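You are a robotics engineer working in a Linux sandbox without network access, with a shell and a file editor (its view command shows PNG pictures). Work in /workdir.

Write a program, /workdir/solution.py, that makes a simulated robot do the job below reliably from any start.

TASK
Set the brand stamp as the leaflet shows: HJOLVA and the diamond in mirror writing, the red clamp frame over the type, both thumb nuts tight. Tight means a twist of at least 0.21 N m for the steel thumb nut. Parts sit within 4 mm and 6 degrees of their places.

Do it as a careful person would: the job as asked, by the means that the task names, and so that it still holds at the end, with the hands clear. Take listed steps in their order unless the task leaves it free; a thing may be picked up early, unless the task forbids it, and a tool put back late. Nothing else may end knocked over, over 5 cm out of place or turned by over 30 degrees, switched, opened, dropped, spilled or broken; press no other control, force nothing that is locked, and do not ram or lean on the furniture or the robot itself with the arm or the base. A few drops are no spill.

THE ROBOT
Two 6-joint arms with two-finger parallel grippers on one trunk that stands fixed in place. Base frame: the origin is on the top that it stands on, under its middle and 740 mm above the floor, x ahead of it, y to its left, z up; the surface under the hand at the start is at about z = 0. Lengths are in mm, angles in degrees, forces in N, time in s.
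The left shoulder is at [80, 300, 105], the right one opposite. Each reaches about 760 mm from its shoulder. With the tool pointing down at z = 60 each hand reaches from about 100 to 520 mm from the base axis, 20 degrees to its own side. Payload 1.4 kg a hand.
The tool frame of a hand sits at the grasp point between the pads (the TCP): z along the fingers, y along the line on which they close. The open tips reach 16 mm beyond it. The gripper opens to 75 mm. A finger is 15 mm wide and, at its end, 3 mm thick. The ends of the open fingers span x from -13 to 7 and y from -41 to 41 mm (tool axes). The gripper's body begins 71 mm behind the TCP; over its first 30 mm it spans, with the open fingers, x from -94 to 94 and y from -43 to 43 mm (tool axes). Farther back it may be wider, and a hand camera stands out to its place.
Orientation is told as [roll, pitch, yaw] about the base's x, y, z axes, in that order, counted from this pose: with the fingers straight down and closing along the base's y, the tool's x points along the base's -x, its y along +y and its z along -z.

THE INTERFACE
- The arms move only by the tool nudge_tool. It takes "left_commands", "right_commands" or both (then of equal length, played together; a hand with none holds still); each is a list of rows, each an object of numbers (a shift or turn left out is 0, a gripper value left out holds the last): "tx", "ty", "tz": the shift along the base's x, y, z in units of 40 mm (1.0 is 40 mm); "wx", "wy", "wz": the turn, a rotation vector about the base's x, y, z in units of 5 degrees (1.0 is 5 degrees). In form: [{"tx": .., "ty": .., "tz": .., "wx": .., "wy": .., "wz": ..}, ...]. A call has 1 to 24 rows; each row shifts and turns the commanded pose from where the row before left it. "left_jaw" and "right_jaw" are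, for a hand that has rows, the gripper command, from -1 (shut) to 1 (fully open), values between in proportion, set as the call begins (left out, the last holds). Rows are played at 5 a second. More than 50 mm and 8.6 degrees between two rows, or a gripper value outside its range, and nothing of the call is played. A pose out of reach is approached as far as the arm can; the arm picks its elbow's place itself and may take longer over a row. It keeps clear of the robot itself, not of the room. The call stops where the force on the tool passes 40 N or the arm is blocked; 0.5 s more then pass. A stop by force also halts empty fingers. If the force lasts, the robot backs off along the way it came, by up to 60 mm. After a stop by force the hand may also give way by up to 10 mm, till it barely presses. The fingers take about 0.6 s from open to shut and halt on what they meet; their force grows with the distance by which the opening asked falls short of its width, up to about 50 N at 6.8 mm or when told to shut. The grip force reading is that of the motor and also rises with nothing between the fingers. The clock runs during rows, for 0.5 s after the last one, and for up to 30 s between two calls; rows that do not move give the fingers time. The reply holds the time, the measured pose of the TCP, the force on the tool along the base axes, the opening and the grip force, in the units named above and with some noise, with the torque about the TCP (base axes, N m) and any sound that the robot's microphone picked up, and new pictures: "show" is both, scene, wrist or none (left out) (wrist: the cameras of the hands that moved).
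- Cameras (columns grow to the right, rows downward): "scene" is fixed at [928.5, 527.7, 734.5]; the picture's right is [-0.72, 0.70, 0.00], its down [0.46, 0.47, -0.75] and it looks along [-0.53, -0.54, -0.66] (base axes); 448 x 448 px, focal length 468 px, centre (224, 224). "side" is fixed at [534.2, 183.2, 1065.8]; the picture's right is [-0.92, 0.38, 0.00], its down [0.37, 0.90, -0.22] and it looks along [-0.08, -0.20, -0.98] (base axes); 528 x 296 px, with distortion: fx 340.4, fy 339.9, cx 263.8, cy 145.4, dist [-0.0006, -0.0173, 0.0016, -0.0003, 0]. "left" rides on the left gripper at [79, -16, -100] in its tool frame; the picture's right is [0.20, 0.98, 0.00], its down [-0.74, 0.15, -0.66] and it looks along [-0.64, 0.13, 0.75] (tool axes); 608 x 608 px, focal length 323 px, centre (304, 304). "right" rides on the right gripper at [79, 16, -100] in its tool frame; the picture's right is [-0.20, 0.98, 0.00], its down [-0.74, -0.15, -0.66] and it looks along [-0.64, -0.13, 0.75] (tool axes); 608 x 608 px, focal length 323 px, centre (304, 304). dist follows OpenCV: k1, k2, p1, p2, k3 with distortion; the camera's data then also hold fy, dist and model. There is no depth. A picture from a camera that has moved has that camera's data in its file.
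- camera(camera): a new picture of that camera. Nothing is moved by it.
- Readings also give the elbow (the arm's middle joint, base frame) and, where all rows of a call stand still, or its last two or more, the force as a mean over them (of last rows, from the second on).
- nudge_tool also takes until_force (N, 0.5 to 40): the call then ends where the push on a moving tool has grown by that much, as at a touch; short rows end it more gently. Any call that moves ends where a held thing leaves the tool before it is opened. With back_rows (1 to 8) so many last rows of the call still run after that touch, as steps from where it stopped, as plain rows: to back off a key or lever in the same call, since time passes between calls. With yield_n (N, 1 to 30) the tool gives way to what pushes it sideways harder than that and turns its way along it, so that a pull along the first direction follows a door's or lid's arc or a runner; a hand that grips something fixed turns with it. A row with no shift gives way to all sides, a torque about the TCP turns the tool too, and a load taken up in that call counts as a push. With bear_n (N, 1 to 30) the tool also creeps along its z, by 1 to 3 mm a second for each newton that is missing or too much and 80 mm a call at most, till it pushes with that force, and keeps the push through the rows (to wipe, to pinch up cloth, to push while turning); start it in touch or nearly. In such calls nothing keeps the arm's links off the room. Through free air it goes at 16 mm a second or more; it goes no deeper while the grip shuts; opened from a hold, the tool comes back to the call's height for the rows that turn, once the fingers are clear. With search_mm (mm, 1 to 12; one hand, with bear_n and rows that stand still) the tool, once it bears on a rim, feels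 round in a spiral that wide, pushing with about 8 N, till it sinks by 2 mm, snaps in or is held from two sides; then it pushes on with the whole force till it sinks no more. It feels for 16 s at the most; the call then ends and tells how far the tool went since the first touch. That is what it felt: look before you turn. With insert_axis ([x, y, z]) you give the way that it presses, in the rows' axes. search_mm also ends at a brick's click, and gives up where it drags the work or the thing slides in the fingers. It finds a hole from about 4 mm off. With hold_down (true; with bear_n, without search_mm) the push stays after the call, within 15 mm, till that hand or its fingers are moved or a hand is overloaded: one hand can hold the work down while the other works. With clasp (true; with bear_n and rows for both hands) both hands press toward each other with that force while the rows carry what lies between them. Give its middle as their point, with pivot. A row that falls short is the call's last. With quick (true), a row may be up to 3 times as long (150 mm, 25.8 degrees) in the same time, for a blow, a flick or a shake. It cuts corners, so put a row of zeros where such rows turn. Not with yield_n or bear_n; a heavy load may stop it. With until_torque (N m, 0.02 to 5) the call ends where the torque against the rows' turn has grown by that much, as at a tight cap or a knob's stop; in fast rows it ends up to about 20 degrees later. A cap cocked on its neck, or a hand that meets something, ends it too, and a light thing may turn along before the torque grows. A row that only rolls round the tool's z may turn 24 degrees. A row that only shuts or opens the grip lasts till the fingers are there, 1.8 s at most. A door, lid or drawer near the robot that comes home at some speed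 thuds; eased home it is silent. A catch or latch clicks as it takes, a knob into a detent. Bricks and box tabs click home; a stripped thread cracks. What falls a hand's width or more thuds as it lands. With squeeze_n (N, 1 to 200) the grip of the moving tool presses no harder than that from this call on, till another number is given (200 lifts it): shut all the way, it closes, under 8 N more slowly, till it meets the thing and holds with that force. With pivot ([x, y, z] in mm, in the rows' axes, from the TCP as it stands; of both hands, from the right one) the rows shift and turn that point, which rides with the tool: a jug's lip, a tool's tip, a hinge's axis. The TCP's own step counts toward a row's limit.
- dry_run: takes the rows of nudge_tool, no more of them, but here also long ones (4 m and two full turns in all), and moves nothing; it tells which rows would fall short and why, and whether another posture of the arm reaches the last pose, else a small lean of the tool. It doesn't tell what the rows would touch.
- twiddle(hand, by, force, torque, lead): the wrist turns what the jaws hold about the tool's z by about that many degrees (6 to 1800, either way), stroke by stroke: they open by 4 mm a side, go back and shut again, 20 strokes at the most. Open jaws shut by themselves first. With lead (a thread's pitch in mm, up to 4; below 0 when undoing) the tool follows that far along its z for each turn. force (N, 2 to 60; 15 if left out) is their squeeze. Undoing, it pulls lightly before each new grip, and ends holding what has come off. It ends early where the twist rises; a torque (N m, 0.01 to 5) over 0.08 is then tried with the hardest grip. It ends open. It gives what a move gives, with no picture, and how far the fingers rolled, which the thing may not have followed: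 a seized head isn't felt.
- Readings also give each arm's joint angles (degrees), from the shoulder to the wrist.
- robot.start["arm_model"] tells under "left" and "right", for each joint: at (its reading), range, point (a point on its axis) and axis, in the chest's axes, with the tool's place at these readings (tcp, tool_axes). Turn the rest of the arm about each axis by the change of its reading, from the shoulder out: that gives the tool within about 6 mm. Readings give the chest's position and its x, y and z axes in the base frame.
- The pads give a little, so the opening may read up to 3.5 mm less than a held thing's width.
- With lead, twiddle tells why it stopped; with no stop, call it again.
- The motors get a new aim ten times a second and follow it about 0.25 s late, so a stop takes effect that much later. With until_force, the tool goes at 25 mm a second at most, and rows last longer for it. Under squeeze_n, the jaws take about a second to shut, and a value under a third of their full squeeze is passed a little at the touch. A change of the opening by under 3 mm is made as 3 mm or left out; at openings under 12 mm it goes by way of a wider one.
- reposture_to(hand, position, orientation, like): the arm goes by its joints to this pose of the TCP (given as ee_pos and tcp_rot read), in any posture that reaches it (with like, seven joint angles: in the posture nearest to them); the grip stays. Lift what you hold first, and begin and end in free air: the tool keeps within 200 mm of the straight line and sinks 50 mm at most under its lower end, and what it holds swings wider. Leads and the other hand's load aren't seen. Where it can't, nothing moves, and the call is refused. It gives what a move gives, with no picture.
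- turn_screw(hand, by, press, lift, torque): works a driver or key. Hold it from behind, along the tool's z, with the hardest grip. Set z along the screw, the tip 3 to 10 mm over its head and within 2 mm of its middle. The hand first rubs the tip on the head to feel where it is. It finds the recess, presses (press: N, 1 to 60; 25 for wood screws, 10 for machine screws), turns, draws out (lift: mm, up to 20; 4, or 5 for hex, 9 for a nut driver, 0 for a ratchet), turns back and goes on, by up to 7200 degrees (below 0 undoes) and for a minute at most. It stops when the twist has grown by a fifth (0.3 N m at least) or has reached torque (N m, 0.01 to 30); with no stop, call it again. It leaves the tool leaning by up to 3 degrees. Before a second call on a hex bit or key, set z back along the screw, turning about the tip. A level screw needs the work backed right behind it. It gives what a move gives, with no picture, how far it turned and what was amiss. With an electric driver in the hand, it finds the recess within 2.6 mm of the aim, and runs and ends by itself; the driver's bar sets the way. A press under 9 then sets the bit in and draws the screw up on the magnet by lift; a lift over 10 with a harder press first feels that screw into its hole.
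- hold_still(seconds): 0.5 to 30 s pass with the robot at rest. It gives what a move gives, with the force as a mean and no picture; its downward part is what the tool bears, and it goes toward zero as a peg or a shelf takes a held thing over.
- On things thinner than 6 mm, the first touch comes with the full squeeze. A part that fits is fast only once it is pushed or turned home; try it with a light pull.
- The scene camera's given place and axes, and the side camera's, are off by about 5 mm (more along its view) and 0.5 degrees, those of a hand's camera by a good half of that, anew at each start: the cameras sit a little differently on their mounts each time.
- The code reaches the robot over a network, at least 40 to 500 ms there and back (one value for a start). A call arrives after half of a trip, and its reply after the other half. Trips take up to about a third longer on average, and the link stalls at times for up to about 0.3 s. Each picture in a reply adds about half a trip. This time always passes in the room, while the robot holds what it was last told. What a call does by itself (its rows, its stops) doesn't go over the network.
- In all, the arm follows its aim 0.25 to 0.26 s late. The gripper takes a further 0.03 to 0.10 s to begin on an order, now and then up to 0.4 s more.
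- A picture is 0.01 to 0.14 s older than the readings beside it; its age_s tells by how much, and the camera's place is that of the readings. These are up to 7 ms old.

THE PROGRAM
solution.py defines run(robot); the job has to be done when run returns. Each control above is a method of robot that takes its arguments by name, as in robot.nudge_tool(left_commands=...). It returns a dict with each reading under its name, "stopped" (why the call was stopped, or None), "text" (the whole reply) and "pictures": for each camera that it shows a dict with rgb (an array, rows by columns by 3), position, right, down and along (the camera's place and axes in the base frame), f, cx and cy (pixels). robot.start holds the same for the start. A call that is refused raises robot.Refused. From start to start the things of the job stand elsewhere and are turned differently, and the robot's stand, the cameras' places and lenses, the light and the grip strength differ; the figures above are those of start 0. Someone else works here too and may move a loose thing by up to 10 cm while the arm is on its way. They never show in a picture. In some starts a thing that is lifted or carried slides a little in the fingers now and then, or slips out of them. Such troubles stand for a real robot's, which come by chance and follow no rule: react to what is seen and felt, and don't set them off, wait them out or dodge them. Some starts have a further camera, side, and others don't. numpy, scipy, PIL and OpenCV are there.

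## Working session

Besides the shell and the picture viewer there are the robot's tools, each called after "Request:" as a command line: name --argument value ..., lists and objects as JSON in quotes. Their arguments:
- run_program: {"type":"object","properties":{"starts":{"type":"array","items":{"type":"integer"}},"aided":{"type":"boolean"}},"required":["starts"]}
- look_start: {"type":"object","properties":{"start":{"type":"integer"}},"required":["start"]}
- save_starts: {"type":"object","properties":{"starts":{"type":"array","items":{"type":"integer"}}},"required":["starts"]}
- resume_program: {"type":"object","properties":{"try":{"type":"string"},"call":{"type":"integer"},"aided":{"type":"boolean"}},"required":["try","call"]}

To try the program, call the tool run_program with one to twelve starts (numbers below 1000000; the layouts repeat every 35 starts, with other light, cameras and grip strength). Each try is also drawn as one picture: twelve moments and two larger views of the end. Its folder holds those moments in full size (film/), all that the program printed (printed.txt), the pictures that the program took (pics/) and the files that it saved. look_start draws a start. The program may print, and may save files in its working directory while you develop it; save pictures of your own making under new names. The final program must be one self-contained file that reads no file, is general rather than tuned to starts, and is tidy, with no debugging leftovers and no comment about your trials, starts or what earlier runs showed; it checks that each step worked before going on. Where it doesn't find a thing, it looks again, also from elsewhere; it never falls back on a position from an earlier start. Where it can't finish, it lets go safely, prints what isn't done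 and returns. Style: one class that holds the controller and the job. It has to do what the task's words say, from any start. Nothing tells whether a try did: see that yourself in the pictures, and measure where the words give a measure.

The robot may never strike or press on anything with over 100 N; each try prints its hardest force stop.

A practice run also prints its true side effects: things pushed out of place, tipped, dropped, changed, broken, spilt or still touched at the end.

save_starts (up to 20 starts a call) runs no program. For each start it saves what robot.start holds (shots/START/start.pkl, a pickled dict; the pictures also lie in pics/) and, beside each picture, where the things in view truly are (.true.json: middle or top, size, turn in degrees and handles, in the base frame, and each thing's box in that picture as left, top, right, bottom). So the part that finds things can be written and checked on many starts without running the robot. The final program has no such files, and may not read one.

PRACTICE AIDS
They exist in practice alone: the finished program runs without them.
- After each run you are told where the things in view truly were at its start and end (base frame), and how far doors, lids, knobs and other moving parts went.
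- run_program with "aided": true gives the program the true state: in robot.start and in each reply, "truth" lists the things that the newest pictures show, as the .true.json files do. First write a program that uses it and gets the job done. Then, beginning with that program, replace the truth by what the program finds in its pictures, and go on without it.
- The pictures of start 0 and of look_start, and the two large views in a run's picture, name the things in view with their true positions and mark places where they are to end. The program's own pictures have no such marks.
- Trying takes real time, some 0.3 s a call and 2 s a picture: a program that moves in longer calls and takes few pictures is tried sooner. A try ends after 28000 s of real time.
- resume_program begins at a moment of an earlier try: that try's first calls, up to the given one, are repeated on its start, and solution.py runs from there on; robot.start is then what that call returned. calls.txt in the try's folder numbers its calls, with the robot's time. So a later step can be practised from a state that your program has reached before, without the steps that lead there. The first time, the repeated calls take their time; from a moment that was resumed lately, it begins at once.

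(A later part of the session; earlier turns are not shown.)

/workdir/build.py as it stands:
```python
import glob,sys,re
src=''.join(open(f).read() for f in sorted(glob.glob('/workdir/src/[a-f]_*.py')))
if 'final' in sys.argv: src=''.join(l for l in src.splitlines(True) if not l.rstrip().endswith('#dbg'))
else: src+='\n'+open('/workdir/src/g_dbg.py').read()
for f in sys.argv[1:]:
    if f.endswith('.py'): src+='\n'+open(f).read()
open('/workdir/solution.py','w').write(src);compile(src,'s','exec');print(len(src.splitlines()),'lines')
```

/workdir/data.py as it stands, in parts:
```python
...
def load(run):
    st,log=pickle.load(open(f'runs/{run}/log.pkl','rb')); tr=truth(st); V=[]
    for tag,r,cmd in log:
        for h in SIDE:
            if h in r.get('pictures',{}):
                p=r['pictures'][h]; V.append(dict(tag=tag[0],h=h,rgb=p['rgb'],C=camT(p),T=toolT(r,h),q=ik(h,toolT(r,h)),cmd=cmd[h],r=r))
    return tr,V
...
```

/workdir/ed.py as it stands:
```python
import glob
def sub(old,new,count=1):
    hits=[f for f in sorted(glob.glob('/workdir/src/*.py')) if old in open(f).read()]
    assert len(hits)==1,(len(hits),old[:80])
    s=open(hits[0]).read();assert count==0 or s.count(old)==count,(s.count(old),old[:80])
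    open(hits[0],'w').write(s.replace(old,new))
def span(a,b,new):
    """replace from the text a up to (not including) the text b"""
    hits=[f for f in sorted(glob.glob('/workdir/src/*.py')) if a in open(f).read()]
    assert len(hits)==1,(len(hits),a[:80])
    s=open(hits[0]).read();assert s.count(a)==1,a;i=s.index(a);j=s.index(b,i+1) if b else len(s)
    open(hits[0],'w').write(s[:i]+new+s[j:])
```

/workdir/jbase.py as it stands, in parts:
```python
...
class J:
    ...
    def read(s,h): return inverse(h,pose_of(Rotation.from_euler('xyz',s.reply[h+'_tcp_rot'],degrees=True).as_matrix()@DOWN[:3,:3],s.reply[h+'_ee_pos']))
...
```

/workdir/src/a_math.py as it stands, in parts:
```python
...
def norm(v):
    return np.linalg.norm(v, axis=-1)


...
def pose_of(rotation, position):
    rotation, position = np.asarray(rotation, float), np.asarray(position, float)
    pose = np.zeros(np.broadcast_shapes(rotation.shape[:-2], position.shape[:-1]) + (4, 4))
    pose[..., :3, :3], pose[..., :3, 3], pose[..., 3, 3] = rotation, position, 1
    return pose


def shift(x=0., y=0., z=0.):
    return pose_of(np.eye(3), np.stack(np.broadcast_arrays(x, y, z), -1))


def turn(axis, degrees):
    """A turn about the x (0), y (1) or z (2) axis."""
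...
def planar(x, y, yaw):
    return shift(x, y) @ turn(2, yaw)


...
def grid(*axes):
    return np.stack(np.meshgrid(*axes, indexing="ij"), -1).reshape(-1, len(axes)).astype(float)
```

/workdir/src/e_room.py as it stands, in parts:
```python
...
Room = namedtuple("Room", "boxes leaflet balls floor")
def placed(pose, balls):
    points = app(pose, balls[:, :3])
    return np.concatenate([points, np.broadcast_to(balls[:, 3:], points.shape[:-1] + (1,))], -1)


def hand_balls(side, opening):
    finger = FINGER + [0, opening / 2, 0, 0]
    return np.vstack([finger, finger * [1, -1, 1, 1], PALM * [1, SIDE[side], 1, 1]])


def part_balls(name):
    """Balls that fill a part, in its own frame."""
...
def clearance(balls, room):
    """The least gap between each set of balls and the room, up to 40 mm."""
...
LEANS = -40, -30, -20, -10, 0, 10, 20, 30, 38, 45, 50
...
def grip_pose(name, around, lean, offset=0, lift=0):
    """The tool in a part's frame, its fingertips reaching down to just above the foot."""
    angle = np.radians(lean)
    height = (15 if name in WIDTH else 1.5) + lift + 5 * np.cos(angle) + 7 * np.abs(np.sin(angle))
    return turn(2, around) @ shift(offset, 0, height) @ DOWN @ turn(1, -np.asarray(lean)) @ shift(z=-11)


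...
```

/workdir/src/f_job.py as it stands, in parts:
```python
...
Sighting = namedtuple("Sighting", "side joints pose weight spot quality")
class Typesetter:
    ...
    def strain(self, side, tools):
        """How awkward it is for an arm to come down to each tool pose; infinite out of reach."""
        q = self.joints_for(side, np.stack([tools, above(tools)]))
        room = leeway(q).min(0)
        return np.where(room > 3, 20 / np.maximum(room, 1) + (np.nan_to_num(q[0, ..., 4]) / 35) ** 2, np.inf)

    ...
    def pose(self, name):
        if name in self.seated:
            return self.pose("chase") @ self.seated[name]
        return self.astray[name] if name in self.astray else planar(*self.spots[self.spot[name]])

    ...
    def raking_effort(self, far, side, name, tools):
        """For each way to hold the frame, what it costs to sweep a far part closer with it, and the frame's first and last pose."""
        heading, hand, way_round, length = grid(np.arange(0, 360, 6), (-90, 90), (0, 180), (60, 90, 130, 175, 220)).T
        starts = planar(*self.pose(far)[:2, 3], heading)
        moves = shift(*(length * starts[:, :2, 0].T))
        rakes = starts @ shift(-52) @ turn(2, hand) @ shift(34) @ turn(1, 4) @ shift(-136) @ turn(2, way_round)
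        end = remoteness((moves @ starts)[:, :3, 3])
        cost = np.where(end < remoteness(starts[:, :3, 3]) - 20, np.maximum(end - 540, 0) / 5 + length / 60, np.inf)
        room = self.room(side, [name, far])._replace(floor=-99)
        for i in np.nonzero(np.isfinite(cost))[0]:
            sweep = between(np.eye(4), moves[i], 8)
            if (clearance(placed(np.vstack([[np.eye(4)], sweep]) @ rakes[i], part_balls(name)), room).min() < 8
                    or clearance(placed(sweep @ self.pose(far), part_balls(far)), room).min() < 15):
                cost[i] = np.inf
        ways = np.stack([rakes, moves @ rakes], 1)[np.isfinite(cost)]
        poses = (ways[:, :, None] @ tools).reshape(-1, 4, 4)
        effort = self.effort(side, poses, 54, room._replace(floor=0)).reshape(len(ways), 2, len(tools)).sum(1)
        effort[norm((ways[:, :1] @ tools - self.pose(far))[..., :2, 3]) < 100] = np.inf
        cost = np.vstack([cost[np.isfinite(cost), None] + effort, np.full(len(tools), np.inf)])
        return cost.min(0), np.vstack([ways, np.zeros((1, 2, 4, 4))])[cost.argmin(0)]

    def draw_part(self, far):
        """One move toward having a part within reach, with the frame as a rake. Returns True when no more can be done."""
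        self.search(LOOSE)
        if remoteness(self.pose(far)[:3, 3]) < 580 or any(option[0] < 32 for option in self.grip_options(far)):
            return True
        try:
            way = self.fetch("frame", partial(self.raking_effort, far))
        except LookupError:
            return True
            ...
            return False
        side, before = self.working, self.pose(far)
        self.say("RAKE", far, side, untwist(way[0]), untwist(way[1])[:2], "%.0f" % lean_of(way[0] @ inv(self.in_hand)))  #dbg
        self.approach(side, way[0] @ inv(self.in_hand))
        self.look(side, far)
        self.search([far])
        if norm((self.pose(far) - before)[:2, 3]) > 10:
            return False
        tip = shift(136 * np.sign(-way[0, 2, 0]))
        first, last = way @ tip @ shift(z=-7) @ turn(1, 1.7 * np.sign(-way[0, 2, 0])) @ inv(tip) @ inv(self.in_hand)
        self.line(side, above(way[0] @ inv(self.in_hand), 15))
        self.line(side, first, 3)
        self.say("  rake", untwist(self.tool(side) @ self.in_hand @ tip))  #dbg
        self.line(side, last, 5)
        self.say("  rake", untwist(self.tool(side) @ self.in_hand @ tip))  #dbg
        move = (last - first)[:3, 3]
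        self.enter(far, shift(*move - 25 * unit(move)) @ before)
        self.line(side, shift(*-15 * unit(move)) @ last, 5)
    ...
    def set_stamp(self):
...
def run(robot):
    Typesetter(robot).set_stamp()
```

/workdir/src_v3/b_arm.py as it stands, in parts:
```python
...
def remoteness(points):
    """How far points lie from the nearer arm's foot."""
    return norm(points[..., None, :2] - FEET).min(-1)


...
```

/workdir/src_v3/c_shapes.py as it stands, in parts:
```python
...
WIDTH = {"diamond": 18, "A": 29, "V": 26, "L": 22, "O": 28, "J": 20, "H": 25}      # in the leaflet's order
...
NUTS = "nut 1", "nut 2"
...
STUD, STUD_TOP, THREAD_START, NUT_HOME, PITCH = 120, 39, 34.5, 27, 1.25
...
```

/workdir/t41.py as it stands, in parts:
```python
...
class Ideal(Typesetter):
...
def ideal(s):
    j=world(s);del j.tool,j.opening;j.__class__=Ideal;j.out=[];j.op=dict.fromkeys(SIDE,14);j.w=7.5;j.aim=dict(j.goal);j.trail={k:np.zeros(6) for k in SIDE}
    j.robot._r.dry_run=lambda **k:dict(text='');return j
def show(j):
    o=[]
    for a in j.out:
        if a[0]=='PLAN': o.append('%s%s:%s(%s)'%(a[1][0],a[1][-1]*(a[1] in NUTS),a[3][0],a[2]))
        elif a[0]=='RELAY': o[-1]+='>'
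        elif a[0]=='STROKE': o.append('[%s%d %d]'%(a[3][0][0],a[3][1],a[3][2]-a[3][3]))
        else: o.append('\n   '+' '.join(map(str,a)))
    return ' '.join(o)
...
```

```bash
cd /workdir && cat src/e_room*; cat t41.py; cat src/g_dbg.py
```

```text
# ---------------------------------------------------------------- keeping clear of things
POLE, POLE_RADIUS, POLE_FOOT = np.array([-10, 0]), 32, (56, 70)          # the trunk's mast and its foot
LEAFLET_HALF, LEAFLET_FRONT, LEAFLET_TOP, LEAFLET_LEAN = 211, 99, 265, 30

# Balls (x, y, z, radius) that fill the hand and the arm's links.
FINGER = np.array([(x, r, z, r) for z, r, xs in [
    (13.5, 2.5, (-4, 4.5)), (5, 3, (-12, -4, 4)), (-5, 4, (-21, -9, 3)), (-18, 6, (-33, -15, 2)),
    (-34, 9, (-48, -24, 0)), (-55, 14, (-80, -55, -28, -4))] for x in xs])
PALM = np.array([(x, y, -78, 18) for x in (-80, -44, -8) for y in (-29, 0, 29)] + [(-44, 0, z, 35) for z in (-108, -140, -172)]
                + [(15, -4, -118, 15), (48, -10, -118, 15), (87, -17, -110, 26)], float)
LINK_BALLS = {1: np.array([(0, 0, z, 48.) for z in (70, 135, 200)]),
              2: np.array([(0, 0, 0, 52.), (45, 0, 55, 42), (110, 0, 60, 42), (180, 0, 60, 42)]),
              3: np.array([(0, 0, 0, 45.), (30, 0, 45, 42), (74, 0, 58, 46)])}

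Room = namedtuple("Room", "boxes leaflet balls floor")


def placed(pose, balls):
    points = app(pose, balls[:, :3])
    return np.concatenate([points, np.broadcast_to(balls[:, 3:], points.shape[:-1] + (1,))], -1)


def hand_balls(side, opening):
    finger = FINGER + [0, opening / 2, 0, 0]
    return np.vstack([finger, finger * [1, -1, 1, 1], PALM * [1, SIDE[side], 1, 1]])


def part_balls(name):
    """Balls that fill a part, in its own frame."""
    middle, half = SHAPE[name].middle, SHAPE[name].half
    radius = min(half.min(), 8)
    counts = np.ceil((half - radius) / 9).astype(int) + 1
    points = grid(*[np.linspace(m - h + radius, m + h - radius, n) for m, h, n in zip(middle, half, counts)])
    return np.c_[points, np.full(len(points), radius)]


def arm_balls(side, q, calibration, hand):
    foot = foot_error(side, calibration)
    frames = [foot @ f for f in links(side, q + calibration[:6])]
    return np.concatenate([placed(frames[k], balls) for k, balls in LINK_BALLS.items()] + [placed(frames[-1] @ TOOL, hand)], -2)


def solids(name, pose, margin):
    """The boxes (world to box, half sizes) that a part fills."""
    if name == "chase":
        boxes = [(0, 0, RIM / 2, 142, 38, RIM / 2)] + [(x, 0, STUD_TOP / 2, 4, 4, STUD_TOP / 2) for x in (-STUD, STUD)]
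    elif name in WIDTH:
        boxes = [(0, 0, 4, WIDTH[name] / 2, FOOT, 4), (0, 0, 17.5, WIDTH[name] / 2, 13, 17.5)]
    else:
        boxes = [(*SHAPE[name].middle, *SHAPE[name].half)]
    return [(inv(pose @ shift(*box[:3])), np.array(box[3:]) + margin) for box in boxes]


def box_distance(points, half):
    over = np.abs(points) - half
    return norm(np.maximum(over, 0)) + np.minimum(over.max(-1), 0)


def leaflet_distance(leaflet, points):
    """The distance to the leaflet on its stand, or to the wall behind it."""
    x, y, z = np.moveaxis(app(inv(leaflet), points), -1, 0)
    lean = np.radians(LEAFLET_LEAN)
    face = z * np.sin(lean) - (y + LEAFLET_FRONT) * np.cos(lean)
    past = np.maximum(np.maximum(face, z - LEAFLET_TOP), y - LEAFLET_FRONT)
    beside = np.abs(x) - LEAFLET_HALF
    sheet = np.where((past > 0) & (beside > 0), np.hypot(past, beside), np.maximum(past, beside))
    return np.minimum(sheet, LEAFLET_FRONT + 10 - y)


def clearance(balls, room):
    """The least gap between each set of balls and the room, up to 40 mm."""
    points, radius = balls[..., :3], balls[..., 3]
    mast = norm(points[..., :2] - POLE)
    gap = np.minimum(mast - POLE_RADIUS, np.maximum(mast - POLE_FOOT[0], points[..., 2] - POLE_FOOT[1])) - 10
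    gap = np.minimum(gap, points[..., 2] - room.floor + 8 * (radius < 5))
    foot = np.maximum(np.hypot(points[..., 0] - 60, np.abs(points[..., 1]) - 300) - 67, points[..., 2] - 180)
    gap = np.where(radius < 40, np.minimum(gap, foot), gap)
    if room.leaflet is not None:
        gap = np.minimum(gap, leaflet_distance(room.leaflet, points) - 12)
    low = points[..., 2] - radius < 90
    for back, half in room.boxes:
        gap[low] = np.minimum(gap[low], box_distance(app(back, points[low]), half))
    if room.balls is not None:
        square = (points ** 2).sum(-1)[..., None] - 2 * points @ room.balls[:, :3].T + (room.balls[:, :3] ** 2).sum(1)
        gap = np.minimum(gap, (np.sqrt(np.maximum(square, 0)) - room.balls[:, 3]).min(-1) - 25)
    return np.minimum((gap - radius).min(-1), 40)


def path_clearance(side, a, b, calibration, hand, room):
    count = int(np.abs((b - a) * [1, 1, 1, .6, .5, .4]).max() / 1.5) + 2
    return clearance(arm_balls(side, np.linspace(a, b, count), calibration, hand), room).min()


def route(side, start, goal, calibration, hand, room):
    """Joint waypoints of a clear way from start to goal, or None."""
    needed = min(12, clearance(arm_balls(side, np.array([start, goal]), calibration, hand), room).min() - 1.5)

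    def clear(a, b):
        return path_clearance(side, a, b, calibration, hand, room) >= needed

    if clear(start, goal):
        return [goal]
    random = np.random.default_rng(0)
    mix = random.uniform(-.15, 1.15, (600, 6))
    mix[:, 1:4] = mix[:, 1:2]
    vias = start + mix * (goal - start) + random.normal(size=(600, 6)) * [22, 0, 0, 0, 6, 10] * random.integers(0, 2, (600, 1))
    tools = forward(side, vias)
    back = unit(tools[:, :2, 3] - [60, 300 * SIDE[side]]) * -random.uniform(-30, 170, (600, 1))
    vias = inverse(side, shift(*back.T, random.uniform(5, 110, 600)) @ tools @ turn(1, -random.uniform(0, 25, 600)))
    vias = vias[leeway(vias) > 3]
    vias = vias[clearance(arm_balls(side, vias, calibration, hand), room) > 15]
    leaving, arriving = [], []
    for via in vias[np.argsort(norm(vias - start) + norm(vias - goal))[:120]]:
        leaves, arrives = clear(start, via), clear(via, goal)
        if leaves and arrives:
            return [via, goal]
        leaving, arriving = leaving + [via] * int(leaves), arriving + [via] * int(arrives)
    return next(([a, b, goal] for a in leaving[:12] for b in arriving[:12] if clear(a, b)), None)


# ---------------------------------------------------------------- ways to hold a part and to look at the table
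HOVER = 62
LOOKOUT, PARKED = np.array([0, -27, 108, 53, 0, 0.]), np.array([0, -21, 110, 75, 0, 0.])
LEANS = -40, -30, -20, -10, 0, 10, 20, 30, 38, 45, 50

Grip = namedtuple("Grip", "tool width skew cost")        # tables with one row for each way to hold a part


def grip_pose(name, around, lean, offset=0, lift=0):
    """The tool in a part's frame, its fingertips reaching down to just above the foot."""
    angle = np.radians(lean)
    height = (15 if name in WIDTH else 1.5) + lift + 5 * np.cos(angle) + 7 * np.abs(np.sin(angle))
    return turn(2, around) @ shift(offset, 0, height) @ DOWN @ turn(1, -np.asarray(lean)) @ shift(z=-11)


def grips_of(name, pose):
    """All ways to hold a part that lies so. Skewed and raised grips on a type serve where nothing else reaches."""
    if name in WIDTH:
        around, lean, offset, skew, lift = np.vstack([grid((0, 90, 180, 270), LEANS, (-3, 0, 3), (0, -13, 13, -25, 25), [0]),
                                                      grid((0, 90, 180, 270), LEANS, [0], [0], [7])]).T
        width = np.where(around % 180 == 0, 26, WIDTH[name])
    elif name == "frame":
        around, lean, offset, skew, lift = grid((0, 180), LEANS[:-1], (0, -25, 25, -50, 50, -85, 85, -112, 112), [0], [0]).T
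        width = np.full(len(lean), 54)
    else:
        around, lean, offset, skew, lift = grid(np.arange(0, 360, 20), LEANS[:-1], [0], [0], [0]).T
        width = np.full(len(lean), 28)
    cost = (lean / 22) ** 2 + np.abs(offset) / 10 + np.abs(skew) / 2 + 2 * lift
    if name not in WIDTH or pose[2, 2] > .95:
        return Grip(grip_pose(name, around, lean, offset, lift), width, skew, cost)
    up = (pose @ turn(2, around))[:, 2, :3]
    level = turn(2, around) @ shift(z=WAIST) @ turn(1, np.degrees(np.arctan2(up[:, 0], up[:, 2]))) @ shift(z=-WAIST)
    cost = np.where(skew == 0, cost + (up[:, 1] / .2) ** 4, np.inf)
    return Grip(level @ grip_pose(name, 0, lean, offset, lift), width, skew, cost)


def lean_of(tool):
    return np.degrees(np.arctan2(-tool[..., 2, 0], -tool[..., 2, 2]))


def righting_cost(tools):
    """For each way to hold a type: how far from upright it still is when the hand leans as far as it can."""
    lean = lean_of(tools)
    tilt = np.abs(lean - np.clip(lean, -36, 44))
    return np.where(tilt < 22, (tilt / 9) ** 2, 15 + 15 * (tilt > 110))


def ways_down(name, in_hand):
    """Ways to set a held part down, as (cost, its pose when let go, its pose at rest). It drops onto the nearest face."""
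    tool = inv(in_hand)
    lean = lean_of(tool)
    if name not in WIDTH or -40 < lean < 50:
        return [(0, np.eye(4), np.eye(4))]
    axis = int(abs(tool[1, 1]) > .7)
    sense, flat, ways = np.sign(tool[axis, 1]), (BACK_TILT, 90)[axis], []
    for quarters, rest in ((0, 0), (1, flat), (1, -flat), (2, 180)):
        wanted = lean_of(turn(axis, sense * rest) @ tool)
        for tilt in {wanted - np.clip(wanted, *limits) for limits in ((-36, 44), (-28, 34))}:
            if abs(tilt) < 23:
                poses = lying(name, turn(axis, sense * np.array([rest + tilt, rest])))
                ways.append((15 * quarters + (tilt / 9) ** 2, *poses))
    return ways


def above(tool, height=HOVER):
    """The pose from which the fingers come down on a grip."""
    way = [0, 0, 1] - .7 * tool[..., :3, 2] * [1, 1, 0]
    return pose_of(tool[..., :3, :3], tool[..., :3, 3] + height * way)


def overhang(name, tool):
    """How far the fingers stand out over a type's side toward its neighbour."""
    x, _, z, radius = np.moveaxis(placed(tool, FINGER), -1, 0)
    return np.maximum(np.where(z - radius < FACE, radius - x, 0).max(-1) - WIDTH[name] / 2, 0)


def viewpoints(side):
    swing, radius, height, pitch, roll = grid(np.arange(-45, 106, 15), np.arange(160, 530, 72), (145, 215),
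                                              (-25, -10, 10, 28, 45), np.arange(-105, 106, 35)).T
    q = inverse(side, planar(60, 300 * SIDE[side], -SIDE[side] * swing) @ shift(radius, 0, height) @ turn(1, -pitch) @ turn(2, roll) @ DOWN)
    return q[leeway(q) > 4]


def sight(cameras, points, free):
    """From 0 to 1, how well each camera shows a thing at each point."""
    seen = app(inv(cameras), points)
    distance = norm(seen)
    steep = (cameras[..., 2, 3, None] - points[:, 2]) / distance
    return inside(free, project(seen)) * (seen[..., 2] > 60) * ramp(steep, .45, .65) * ramp(-distance, -560, -280)


def well_inside(free):
    """From 0 to 1, how far each pixel lies from the rim of what the camera sees."""
    return ramp(cv2.distanceTransform(np.pad(np.uint8(free), 1), cv2.DIST_L2, 3)[1:-1, 1:-1], 15, 70)


# ideal-world run of the whole planning logic
__name__='x';exec(open('/workdir/t26.py').read())
import traceback
class Ideal(Typesetter):
    def say(s,*a):
        if a[0].split()[0] in('PLAN','RELAY','RAKE','DRAG','TROUBLE','STROKE'): s.out.append(a)
    def checkpoint(s,n): pass
    def audit(s): pass
    def joints(s,side): return s.goal[side]
    def play(s,side,aims,opening=None,**k):
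        s.aim[side]=aims[-1]
        if opening is not None: s.op[side]=max(opening,s.w)if opening==0 else opening
    def opening(s,side): return s.op[side]
    def settle(s,*a): pass
    def look(s,side,e=None): return list(s.spot)+list(s.astray)
    def inspect(s,n): pass
    def search(s,n): pass
    def confirm_chase(s,side,p): return s.pose("chase")
    def survey(s,_): return True
    def restate_aim(s,side): pass
    def take_over(s,side): pass
    def take(s,side,name,grip,op):
        s.w=grip.width-.4
        try: return Typesetter.take(s,side,name,grip,op)
        finally: s.w=7.5
    def hover(s,side,goal,h,asides=((0,0),)): return Typesetter.hover(s,side,goal,h,asides)
    def chase_near(s,p): return s.pose('chase')
    def check_seat(s,*a): pass
    def press_home(s,*a): pass
    def tighten(s,n): s.choose_stroke(n);s.tight.add(n);return True
def ideal(s):
    j=world(s);del j.tool,j.opening;j.__class__=Ideal;j.out=[];j.op=dict.fromkeys(SIDE,14);j.w=7.5;j.aim=dict(j.goal);j.trail={k:np.zeros(6) for k in SIDE}
    j.robot._r.dry_run=lambda **k:dict(text='');return j
def show(j):
    o=[]
    for a in j.out:
        if a[0]=='PLAN': o.append('%s%s:%s(%s)'%(a[1][0],a[1][-1]*(a[1] in NUTS),a[3][0],a[2]))
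        elif a[0]=='RELAY': o[-1]+='>'
        elif a[0]=='STROKE': o.append('[%s%d %d]'%(a[3][0][0],a[3][1],a[3][2]-a[3][3]))
        else: o.append('\n   '+' '.join(map(str,a)))
    return ' '.join(o)
if len(sys.argv)>1 and 't41' in sys.argv[0]:
  for s in eval(sys.argv[1]):
    j=ideal(s);t0=time.time()
    try: j.set_stamp()
    except Exception: traceback.print_exc()
    print(s,show(j),'%.0fs'%(time.time()-t0),flush=True)
import pickle
np.set_printoptions(precision=1,suppress=True,linewidth=170)
_log=open('log.txt','w',buffering=1)
def _say(self,*a): print('%4.0f'%self.reply['t'],*a,file=_log)
Typesetter.say=_say
def _keep(self):
    self.n=getattr(self,'n',0)+1;v=self.view
    for t in self.reply.get('truth',[]): self.__dict__.setdefault('tr',{})[t['name']+(str([round(c/40) for c in t['centre'][:2]]) if 'nut' in t['name'] else '')]=t
    pickle.dump(dict(t=self.reply['t'],side=v.side,joints=v.joints,free=np.packbits(v.free),cal=self.calibration,held=self.held,in_hand=self.in_hand,seated=self.seated,poses={n:self.pose(n) for n in self.spot},leaflet=self.leaflet,truth=self.reply.get('truth'),width=self.opening(v.side)),open('v%03d.pkl'%self.n,'wb'))
Typesetter.keep=_keep
def _audit(self):
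    self.say('MAP',{n:self.spots[i].round(1).tolist() for n,i in self.spot.items()})
    for s in SIDE: self.say('CAL',s,self.calibration[s].round(2).tolist())
    self.say('SD',np.sqrt(np.diag(self.covariance))[:34].round(2).tolist())
Typesetter.audit=_audit
class _Rec:
    def __init__(s,r,j): s._r=r;s._j=j;s.n=0;s.Refused=r.Refused;s.start=r.start
    def __getattr__(s,k):
        def call(**kw):
            s.n+=1;return getattr(s._r,k)(**kw)
        return call
_init=Typesetter.__init__
def _init2(self,robot): _init(self,_Rec(robot,self))
Typesetter.__init__=_init2
def _checkpoint(self,name):
    self.say('CHECKPOINT',self.robot.n,name)
    pickle.dump({k:([tuple(s) for s in v] if k=='sightings' else v) for k,v in self.__dict__.items() if k not in('robot','reply','view','tr')},open('c%04d.pkl'%self.robot.n,'wb'))
Typesetter.checkpoint=_checkpoint
_play=Typesetter.play;_jl=open('joints.txt','w',buffering=1)
def _play2(self,side,aims,opening=None,show='none',**o):
    import sys
    _play(self,side,aims,opening,show,**o)
    print(repr((sys._getframe(1).f_code.co_name,sys._getframe(2).f_code.co_name,round(self.reply['t'],1),side,len(aims),self.held,*[np.round(a,3).tolist() for a in (self.aim[side],self.reading(side),self.goal[side],self.joints(side))])),file=_jl)
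Typesetter.play=_play2
```

```bash
cd /workdir && export OMP_NUM_THREADS=1 OPENBLAS_NUM_THREADS=1 && cat t26.py && cat src/c_shapes.py | sed -n 1,120p && ls runs | tail -20
```

```text
import os;os.chdir('/tmp')
exec(open('/workdir/solution.py').read())
import json,sys,time
exec('def tname'+open('/workdir/lib.py').read().split('def tname')[1].split('def load_view')[0])
LF={5:(634,174,-94),7:(569,188,-86)}
def world(s):
    th=sum((json.load(open(f'/workdir/shots/{s}/pics/000_{c}.true.json'))['things'] for c in ('scene','side','left','right')),[])
    seen=[];[seen.append(t) for t in th if t['centre'] not in [u['centre'] for u in seen]];T=truths(seen)
    class R: Refused=KeyError;start=pickle.load(open(f'/workdir/shots/{s}/start.pkl','rb'))
    j=Typesetter(R);j.leaflet=T.get('leaflet',planar(*LF.get(s,(0,0,0))));j.surveyed=True
    for n in LOOSE: j.enter(n,T[n])
    for side in SIDE:
        choices = PARKED + np.outer([0, -12, -25], np.eye(6)[0]) * SIDE[side]
        gap = clearance(arm_balls(side, choices, CALIBRATION, hand_balls(side, 14)), Room([], j.leaflet, None, 0))
        j.goal[side]=j.parking[side] = choices[np.argmax(np.minimum(gap, 35))]
    j.tool=lambda side:true_tool(side,j.goal[side],j.calibration[side]);j.opening=lambda side:27
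    return j
def go(j,side,T,o):
    if j.working not in(None,side): j.goal[j.working]=j.parking[j.working]
    j.working=side;q=j.joints_for(side,T);w=route(side,j.goal[side],q,j.calibration[side],j.balls(side,o),j.room(side));j.goal[side]=q
    return '!' if w is None else '~'*(len(w)-1)
if __name__=='__main__':
  for s in eval(sys.argv[1]):
    j=world(s);out=[];t0=time.time()
    along=[(inv(j.pose("chase"))@j.pose(n))[0,3] for n in NUTS];j.stud=dict(zip(NUTS,(-STUD,STUD) if along[0]<along[1] else (STUD,-STUD)))
    for n in LOOSE[1:]:
        o=n[0]+n[-1]*(n in NUTS)+':'
        try:
          for k in range(4):
            side,g,op,direct=j.choose_grip(n);lean=np.degrees(np.arcsin(g.tool[2,0]))
            o+='%s%d%s'%(side[0],round(lean),'s%d'%g.skew if g.skew else '')+go(j,side,above(j.pose(n)@turn(2,g.skew)@g.tool),op)
            j.forget(n);j.held=n;j.in_hand=inv(g.tool)
            if direct:
                goal=j.fitting_effort(side,n,g.tool[None])[1][0];o+=go(j,side,j.pose('chase')@shift(z=60-goal[2,3])@goal@g.tool,27);j.held=None;j.seated[n]=goal
                if n in WIDTH and overhang(n,turn(2,yaw_of(goal))@g.tool)>2: o+='o%d'%overhang(n,turn(2,yaw_of(goal))@g.tool)
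                break
            sp=j.choose_spot(side,n);o+=go(j,side,above(sp@g.tool),27)+'>';j.held=None;j.relays[n]+=1;j.enter(n,sp)
          if n in NUTS: h,l,a,b=j.choose_stroke(n);o+='[%s%d %d]'%(h[0],l,a-b)
        except (LookupError,RuntimeError) as e:
            o+='FAIL '+str(e)[:9];j.held=None
            if n not in j.seated:
                if n in j.spot: j.forget(n)
                j.seated[n]=j.goals(n)[0]
        out.append(o)
    print(s,' '.join(out),'%.0fs'%(time.time()-t0),flush=True)
# ---------------------------------------------------------------- the parts
TABLE, DARK, YELLOW, BRASS, RED, STEEL, INK = range(7)
COLOUR = np.array([[140, 140, 140], [42, 46, 58], [191, 161, 45], [160, 135, 75],
                   [130, 12, 10], [100, 105, 125], [23, 22, 45]], float)
WIDTH = {"diamond": 18, "A": 29, "V": 26, "L": 22, "O": 28, "J": 20, "H": 25}      # in the leaflet's order
EITHER_WAY_ROUND = "diamond", "O", "H", "frame"
NUTS = "nut 1", "nut 2"
FOOT, FACE, GLYPH_TOP = 17, 34.5, 36                     # a type: half its foot's length, and its heights
WAIST, BACK_TILT = 21, 98.8                              # where it is held, and its tilt when it lies on its back
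POCKET_END, POCKET_SIDE, FLOOR, RIM = 85.3, 17.3, 10, 18
STUD, STUD_TOP, THREAD_START, NUT_HOME, PITCH = 120, 39, 34.5, 27, 1.25

Shape = namedtuple("Shape", "boxes cylinders ink lines middle half")


def arc(x, y, a, b, start, end, count):
    return [(x + a * np.cos(t), y + b * np.sin(t)) for t in np.radians(np.linspace(start, end, count))]


def mirrored(half):
    return half + [(-x, y) for x, y in half[::-1] if x]


def shape_of(boxes=(), cylinders=(), glyph=()):
    """A part made of boxes (x0, x1, y0, y1, z0, z1, material), upright cylinders and a raised glyph."""
    lines, ink = [], None
    for x0, x1, y0, y1, z0, z1, _ in boxes:
        lines += [[(x0, y, z), (x1, y, z)] for y in (y0, y1) for z in (z0, z1)]
        lines += [[(x, y0, z), (x, y1, z)] for x in (x0, x1) for z in (z0, z1)]
        lines += [[(x, y, z0), (x, y, z1)] for x in (x0, x1) for y in (y0, y1)]
    for x, y, r, z0, z1, _ in cylinders:
        ring = arc(x, y, r, r, 0, 360, 17 if r < 8 else 41)
        lines += [[(*a, z), (*b, z)] for a, b in zip(ring, ring[1:]) for z in ([z1] if z1 - z0 < 1 else [z0, z1])]
    if glyph:
        lines += [[(*a, z), (*b, z)] for loop in glyph for a, b in zip(loop, loop[1:] + loop[:1]) for z in (FACE, GLYPH_TOP)]
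        ink = np.zeros((641, 641), np.uint8)
        cv2.fillPoly(ink, [np.round(np.array(loop) * 320 + 5120).astype(np.int32) for loop in glyph], 1, shift=4)
    lines = np.array(lines, float)
    low, high = lines.min((0, 1)), lines.max((0, 1))
    return Shape(np.array(boxes, float), np.array(cylinders, float), ink, lines, (low + high) / 2, (high - low) / 2)


GLYPH = {
    "diamond": [mirrored([(0, 9.7), (7.1, 0), (0, -9.7)])],
    "A": [mirrored([(3.4, 10.7), (12.8, -10.7), (6.6, -10.7), (4.9, -7)]), mirrored([(0, 4.4), (3.1, -2.8)])],
    "V": [mirrored([(0, -3.9), (5.3, 10.65), (11.2, 10.65), (3.2, -10.65)])],
    "L": [[(3.2, 10.6), (9.1, 10.6), (9.1, -10.6), (-9.1, -10.6), (-9.1, -6.2), (3.2, -6.2)]],
    "O": [arc(0, 0, 12.25, 10.7, 0, 342, 20), arc(0, 0, 6.1, 6.5, 0, 336, 15)],
    "J": [[(-2.1, 10.55), (-8.3, 10.55)] + arc(-.15, -4.35, 8.15, 6.45, 180, 360, 9) + arc(.1, -4.35, 2.15, 1.9, 360, 180, 5)],
    "H": [mirrored([(4.9, 2.35), (4.9, 10.7), (10.75, 10.7), (10.75, -10.7), (4.9, -10.7), (4.9, -2.35)])],
}
SHAPE = {name: shape_of([(.1 - w / 2, w / 2 - .1, -FOOT, FOOT, 0, 7.8, BRASS), (.1 - w / 2, w / 2 - .1, -12.87, 12.87, 7.8, FACE, BRASS)],
                        glyph=[[(.99 * x, .99 * y) for x, y in loop] for loop in GLYPH[name]]) for name, w in WIDTH.items()}
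SHAPE["chase"] = shape_of(
    [(-142, 142, POCKET_SIDE, 37.5, 0, RIM, DARK), (-142, 142, -37.5, -POCKET_SIDE, 0, RIM, DARK),
     (-142, -POCKET_END, -POCKET_SIDE, POCKET_SIDE, 0, RIM, DARK), (POCKET_END, 142, -POCKET_SIDE, POCKET_SIDE, 0, RIM, DARK),
     (-POCKET_END, POCKET_END, -POCKET_SIDE, POCKET_SIDE, 0, FLOOR, DARK), (-110.3, 110.3, -38.5, -30.6, 4.8, 18.3, YELLOW)],
    [(x, 0, 3.9, RIM, STUD_TOP - .4, STEEL) for x in (-STUD, STUD)])
SHAPE["frame"] = shape_of(
    [(-136, 136, 13.6, 27, 0, 9, RED), (-136, 136, -27, -13.6, 0, 9, RED),
     (-136, -86, -13.6, 13.6, 0, 9, RED), (86, 136, -13.6, 13.6, 0, 9, RED)],
    [(x, 0, 4.6, 9, 9.02, DARK) for x in (-STUD, STUD)])
SHAPE.update(dict.fromkeys(NUTS, shape_of(cylinders=[(0, 0, 14, 0, 12, STEEL), (0, 0, 4.4, 12, 12.02, INK)])))


def corners_of(name):
    return np.array([grid(box[0:2], box[2:4], box[4:6]) for box in SHAPE[name].boxes])


def lying(name, rotations):
    """The poses of a type that touches the table, turned so, with its waist over the origin."""
    poses = rotations @ shift(z=-WAIST)
    return shift(z=-app(poses, corners_of(name).reshape(-1, 3))[..., 2].min(-1)) @ poses


def hit(shape, eye, rays):
    """Depth, material and face where each ray first meets a shape."""
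    rays = np.where(np.abs(rays) < 1e-9, 1e-9, rays)
    hits = []
    for box in shape.boxes:
        a, b = (box[0:6:2] - eye) / rays, (box[1:6:2] - eye) / rays
        enter = np.minimum(a, b)
        hits.append((enter.max(1), enter.max(1) < np.maximum(a, b).min(1), box[6], enter.argmax(1)))
    for x, y, r, z0, z1, material in shape.cylinders:
        off = eye[:2] - [x, y]
        a, b = (rays[:, :2] ** 2).sum(1), rays[:, :2] @ off
        root = np.sqrt(np.maximum(b * b - a * (off @ off - r * r), 0))
        caps = (np.array([[z0], [z1]]) - eye[2]) / rays[:, 2]
        t = np.maximum((-b - root) / a, caps.min(0))
        hits.append((t, t < np.minimum((root - b) / a, caps.max(0)), material, np.where(t > caps.min(0), 3, 2)))
    for z in () if shape.ink is None else (FACE + .01, GLYPH_TOP):
        t = (z - eye[2]) / rays[:, 2]
        x, y = np.clip(np.round((eye[:2] + t[:, None] * rays[:, :2]) * 20 + 320), 0, 640).astype(int).T
        hits.append((t, shape.ink[y, x] > 0, INK, np.full(len(rays), 2)))
    depth = np.array([np.where(met & (t > 0), t, np.inf) for t, met, _, _ in hits])
    first, every = depth.argmin(0), np.arange(len(rays))
    return depth[first, every], np.array([h[2] for h in hits], int)[first], np.array([h[3] for h in hits])[first, every]


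def edge_points(shape, eye, step):
    """Points and directions along all edges, spaced by the angle `step` as seen from `eye`."""
    lines = [shape.lines]
    for x, y, r, z0, z1, _ in shape.cylinders:
        toward = np.arctan2(eye[1] - y, eye[0] - x)
        spread = np.arccos(r / max(r, np.hypot(eye[1] - y, eye[0] - x)))
        lines += [[[(x + r * np.cos(a), y + r * np.sin(a), z) for z in (z0, z1)]]
                  for a in (toward - spread, toward + spread) if z1 - z0 >= 1]
    lines = np.concatenate(lines)
    along = lines[:, 1] - lines[:, 0]
    count = np.clip(norm(along) / (step * norm(lines.mean(1) - eye)), 1, 70).astype(int)
    i = np.repeat(np.arange(len(lines)), count)
    t = (np.arange(len(i)) - (np.cumsum(count) - count)[i] + .5) / count[i]
    return lines[i, 0] + t[:, None] * along[i], unit(along)[i]


# ---------------------------------------------------------------- fitting a part's edges to a wrist picture
FOCAL, CENTRE, SIZE = 322.7, 303.5, 608
View = namedtuple("View", "side joints image free")
Fit = namedtuple("Fit", "pose info quality count")

018_start2
018_start34
018_start5
018_start7
018_start8
018_start9
019_start0
019_start23
019_start3
019_start32
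020_start0
020_start23
020_start3
020_start32
021_start15
021_start17
021_start18
021_start2
021_start23
021_start3
```

```bash
cd /workdir && export OMP_NUM_THREADS=1 OPENBLAS_NUM_THREADS=1 && time python3 t41.py "[18,23]"; grep -v "saw\|look\|  no " runs/021_start18/log.txt | tail -40 | cut -c1-400
```

```text
The stamp is set.
18 d:r(4.4) A:r(9.3)> A:r(4.8) V:r(22.4)> V:r(4.0) L:l(7.3) O:r(7.1) J:r(9.7)> J:r(4.0) H:r(32.6)> H:r(4.5) f:r(5.6) n1:l(9.3) [r30 104] n2:r(3.4) [r10 176] 7s
The stamp is set.
23 d:r(4.7) A:l(11.2)> A:r(4.8) f:l(27.2) 
   RAKE V left [659.3 143.8   9.5   5.   -1.6 143.9] [582.9  38.7] 41> V:r(21.2)> V:r(4.3) L:r(8.8)> L:r(4.3) O:r(4.3) J:r(4.0) H:r(4.3) f:l(59.3)> f:l(34.3) 
   RAKE nut 1 left [683.3 -28.2   9.5   4.4  -2.2 125.9] [634.8 -63.5] 41> f:r(4.6) n1:r(10.8) [r38 88] n2:r(2.9) [r10 176] 22s
 582 TROUBLE the fingers cannot get at the H
 582 CHECKPOINT 322 H
 591 TROUBLE the fingers cannot get at the H
 591 CHECKPOINT 327 H
 599 TROUBLE the fingers cannot get at the H
 599 CHECKPOINT 332 H
 608 TROUBLE the fingers cannot get at the H
 608 CHECKPOINT 337 H
 616 TROUBLE the fingers cannot get at the H
 616 CHECKPOINT 342 H
 625 TROUBLE the fingers cannot get at the H
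 625 CHECKPOINT 347 H
 633 TROUBLE the fingers cannot get at the H
 633 CHECKPOINT 352 H
 642 TROUBLE the fingers cannot get at the H
 642 CHECKPOINT 357 H
 650 TROUBLE the fingers cannot get at the H
 650 CHECKPOINT 362 H
 658 TROUBLE the fingers cannot get at the H
 658 CHECKPOINT 367 H
 666 TROUBLE the fingers cannot get at the H
 666 CHECKPOINT 372 H
 675 TROUBLE the fingers cannot get at the H
 675 CHECKPOINT 377 H
 683 TROUBLE the fingers cannot get at the H
 683 CHECKPOINT 382 H
 692 TROUBLE the fingers cannot get at the H
 692 CHECKPOINT 387 H
 700 TROUBLE the fingers cannot get at the H
 700 CHECKPOINT 392 H
 708 TROUBLE the fingers cannot get at the H
 708 CHECKPOINT 397 H
 717 TROUBLE the fingers cannot get at the H
 717 CHECKPOINT 402 H
 725 TROUBLE the fingers cannot get at the H
 725 CHECKPOINT 407 None
 730 MAP {'frame': [346.8, 163.3, 30.3], 'nut 1': [350.0, -163.1, -0.8], 'chase': [399.1, -69.9, -177.3], 'nut 2': [573.4, 103.7, -1.8], 'H': [691.0, -93.1, -17.6]}
 730 CAL left [-0.89, 0.18, 0.26, 0.94, 2.59, 0.13, 7.07, -2.58, -1.25, 0.01, -0.89, 2.12, -0.65, 1.72, -0.09, 0.09, 0.03]
 730 CAL right [0.18, 0.24, 0.05, -1.36, -0.35, 2.16, -2.66, -2.9, 1.37, -0.17, -0.83, -0.5, -1.14, -1.04, 0.3, -0.3, -0.24]
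 730 SD [0.15, 0.19, 0.23, 0.21, 0.08, 0.2, 1.01, 1.12, 1.12, 0.12, 0.11, 0.54, 0.59, 0.41, 0.08, 0.14, 0.15, 0.15, 0.13, 0.14, 0.13, 0.05, 0.2, 1.12, 1.16, 0.68, 0.07, 0.1, 0.46, 0.34, 0.21, 0.05, 0.13, 0.15]
real	0m29.665s
user	0m26.594s
sys	0m0.742s
```

```bash
cd /workdir && cp -r src src_v4 && cat > p8.py <<'EOF'
from ed import *
span('''        heading, hand, way_round, length = grid(''','''    def draw_part(self, far):''','''        heading, hand, tilt = grid(np.arange(0, 360, 6), (-90, 90), (4, 10) if far in NUTS else (4, 12, 20)).T
        part, lengths, room = self.pose(far), np.arange(0, 230, 22)[:, None], self.room(side, [name, far])._replace(floor=-99)
        starts = planar(*part[:2, 3], heading)
        rakes = starts @ shift(-52) @ turn(2, hand) @ shift(36 - tilt / 2) @ turn(1, tilt) @ shift(-FRAME_END)
        moves = pose_of(np.eye(3), lengths[..., None] * starts[:, :3, 0])
        gap, left = clearance(placed(moves @ part, part_balls(far)), room), remoteness((moves @ part)[..., :3, 3])
        blocked = (gap < np.minimum(15, gap[0] - .5)) | (clearance(placed(moves @ rakes, part_balls(name)), room) < 8)
        cost = np.maximum(left - 540, 0) / 5 + lengths / 60 + (tilt / 10) ** 2
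        cost[np.maximum.accumulate(blocked) | (left > left[0] - 20) | (lengths < 60)] = np.inf
        usable = np.isfinite(cost).any(0)
        rakes = np.vstack([rakes[usable], rakes[usable] @ turn(2, 180)])
        moves, cost = np.tile(moves[:, usable], (1, 2, 1, 1)), np.tile(cost[:, usable], 2)
        efforts, ways = np.full(len(tools), np.inf), np.zeros((len(tools), 2, 4, 4))
        for k, tool in enumerate(tools):
            first = self.strain(side, rakes @ tool)
            i = np.isfinite(first) & (norm((rakes @ tool - part)[:, :2, 3]) > 100)
            if i.any():
                sweeps = np.stack(np.broadcast_arrays(rakes[i], moves[:, i] @ rakes[i]), 2).reshape(-1, 2, 4, 4)
                best = np.argsort(cost[:, i].ravel() + self.strain(side, sweeps @ tool).sum(1))[:12]
                effort = self.effort(side, (sweeps[best] @ tool).reshape(-1, 4, 4), 54, room._replace(floor=0))
                total = cost[:, i].ravel()[best] + effort.reshape(-1, 2).sum(1)
                efforts[k], ways[k] = total.min(), sweeps[best[total.argmin()]]
        return efforts, ways

''')
sub('''        tip = shift(136 * np.sign(-way[0, 2, 0]))
''','''        tip = shift(FRAME_END * np.sign(-way[0, 2, 0]))
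''')
sub('''STUD, STUD_TOP, THREAD_START''','''FRAME_END = 136
STUD, STUD_TOP, THREAD_START''')
sub('''                                                      grid((0, 90, 180, 270), LEANS, [0], [0], [7])]).T
        width = np.where(around % 180 == 0, 26, WIDTH[name])
''','''                                                      grid((0, 90, 180, 270), LEANS, [0], [0], [7]),
                                                      grid((0, 90, 180, 270), (50, 55), (-3, -6, -9), SKEWS, [7])]).T
        width = np.where(around % 180 == 0, 26, WIDTH[name])
''')
sub("(-3, 0, 3), (0, -13, 13, -25, 25), [0])","(-3, 0, 3), SKEWS, [0])")
sub("LEANS = -40, -30, -20, -10, 0, 10, 20, 30, 38, 45, 50\n","LEANS, SKEWS = (-40, -30, -20, -10, 0, 10, 20, 30, 38, 45, 50), (0, -13, 13, -25, 25)\n")
EOF
python3 p8.py; python3 build.py; export OMP_NUM_THREADS=1 OPENBLAS_NUM_THREADS=1
cat > t50.py <<'EOF'
import sys;a=sys.argv[1:];sys.argv=['x']
exec(open('/workdir/t41.py').read())
j=ideal(18)
# which offset sign is toward the hand, and how far does each grip reach?
for lean,off,lift in ((45,0,0),(50,0,0),(50,3,0),(50,-3,0),(50,-3,7),(50,-9,7),(55,-3,7),(55,-9,7),(55,-9,9),(55,9,7)):
    r=np.arange(600,720.);T=shift(60+r,-300)@grip_pose('H',0,lean,off,lift)
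    e=j.effort('right',T,50,Room([],None,None,0));ok=np.isfinite(e)
    print(lean,off,lift,r[ok].max() if ok.any() else None,'%.1f'%clearance(placed(T[0],hand_balls('right',50)),Room([],None,None,0)), e[ok][-8:].round(1))
EOF
python3 t50.py
```

```text
2227 lines
45 0 0 661.0 21.5 [2.6 2.8 3.  3.3 3.7 4.2 5.  6.2]
50 0 0 682.0 8.7 [2.6 2.8 3.  3.3 3.7 4.3 5.1 6.4]
50 3 0 679.0 8.7 [2.6 2.8 3.  3.3 3.7 4.3 5.1 6.4]
50 -3 0 685.0 8.7 [2.6 2.8 3.  3.3 3.7 4.3 5.1 6.4]
50 -3 7 683.0 15.7 [2.5 2.7 2.9 3.2 3.6 4.1 4.7 5.8]
50 -9 7 689.0 15.7 [2.5 2.7 2.9 3.2 3.6 4.1 4.7 5.8]
55 -3 7 703.0 2.7 [3.4 3.6 3.9 4.2 4.5 5.  5.8 7. ]
55 -9 7 709.0 2.7 [3.4 3.6 3.9 4.2 4.5 5.  5.8 7. ]
55 -9 9 708.0 4.7 [3.  3.2 3.4 3.6 4.  4.4 5.  5.9]
55 9 7 691.0 2.7 [3.4 3.6 3.9 4.2 4.5 5.  5.8 7. ]
```

```bash
cd /workdir && export OMP_NUM_THREADS=1 OPENBLAS_NUM_THREADS=1 && sed -i 's/grid((0, 90, 180, 270), (50, 55), (-3, -6, -9), SKEWS, \[7\])/grid((0, 90, 180, 270), (45, 50, 55), (0, -4, -8), SKEWS, [7])/' src/e_room.py && python3 build.py && cat > t51.py <<'EOF'
# ideal-world continuation from a checkpoint
import sys,glob;A=sys.argv[1:];sys.argv=['x']
exec(open('/workdir/t41.py').read())
def from_ck(run,n):
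    j=ideal(int(run.split('start')[1]));d=pickle.load(open('/workdir/runs/%s/c%04d.pkl'%(run,n),'rb'))
    d['sightings']=[Sighting(*s) for s in d['sightings']];j.__dict__.update(d);j.failures=[];return j
if A:
    j=from_ck(A[0],int(A[1]));t0=time.time()
    j.best_quality=lambda n:1
    Ideal.first={}
    try: j.set_stamp()
    except Exception: traceback.print_exc()
    print(show(j),'%.0fs'%(time.time()-t0))
EOF
grep -n "CHECKPOINT\|TROUBLE\|RAKE\|PLAN" runs/021_start18/log.txt | sed -n 20,40p | cut -c1-150;  grep -n "CHECKPOINT\|TROUBLE\|RAKE\|PLAN" runs/021_start23/log.txt | sed -n 1,30p | cut -c1-150
```

```text
2227 lines
251: 468 PLAN J 4.1 right [  6.8  -0.   32.4  31.3  -0.  177.3] 0.0 50.0 True
276: 513 CHECKPOINT 284 H
281: 522 TROUBLE the fingers cannot get at the H
282: 522 CHECKPOINT 287 H
287: 530 TROUBLE the fingers cannot get at the H
288: 530 CHECKPOINT 292 H
293: 539 TROUBLE the fingers cannot get at the H
294: 539 CHECKPOINT 297 H
299: 548 TROUBLE the fingers cannot get at the H
300: 548 CHECKPOINT 302 H
305: 556 TROUBLE the fingers cannot get at the H
306: 556 CHECKPOINT 307 H
311: 565 TROUBLE the fingers cannot get at the H
312: 565 CHECKPOINT 312 H
317: 574 TROUBLE the fingers cannot get at the H
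318: 574 CHECKPOINT 317 H
323: 582 TROUBLE the fingers cannot get at the H
324: 582 CHECKPOINT 322 H
329: 591 TROUBLE the fingers cannot get at the H
330: 591 CHECKPOINT 327 H
335: 599 TROUBLE the fingers cannot get at the H
1:   2 CHECKPOINT 2 survey
58:  71 CHECKPOINT 36 chase
59:  71 CHECKPOINT 36 diamond
60:  71 PLAN diamond 4.2 right [  5.5  -0.   32.4  46.6  -0.  173.9] 0.0 50.0 True
85: 121 CHECKPOINT 64 A
86: 121 PLAN A 11.7 left [ -5.5   0.   32.4   0.  -30.    0. ] 0.0 50.0 False
104: 158 CHECKPOINT 85 A
105: 158 PLAN A 4.8 right [  6.8  -0.   32.4  31.3  -0.  177.3] 0.0 50.0 True
141: 214 CHECKPOINT 118 V
142: 214 PLAN frame 29.9 left [  7.8  -0.   17.8  68.9  -0.  166.3] 0.0 75.0 True
150: 242 RAKE V left [652.7 138.9   9.5   5.2  -1.4 149.9] [587.7  26.4] 41
160: 270 CHECKPOINT 145 V
164: 283 TROUBLE the left arm was stopped: stopped in row 7 (left hand): the held thing left the tool; the commanded pose is now the measured one
165: 283 CHECKPOINT 151 V
178: 300 TROUBLE the fingers cannot get at the V
179: 300 CHECKPOINT 160 V
184: 308 TROUBLE the fingers cannot get at the V
185: 308 CHECKPOINT 165 V
190: 316 TROUBLE the fingers cannot get at the V
191: 316 CHECKPOINT 170 V
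196: 324 TROUBLE the fingers cannot get at the V
197: 324 CHECKPOINT 175 V
202: 331 TROUBLE the fingers cannot get at the V
203: 331 CHECKPOINT 180 V
208: 339 TROUBLE the fingers cannot get at the V
209: 339 CHECKPOINT 185 V
214: 346 TROUBLE the fingers cannot get at the V
215: 346 CHECKPOINT 190 V
220: 354 TROUBLE the fingers cannot get at the V
221: 354 CHECKPOINT 195 V
```

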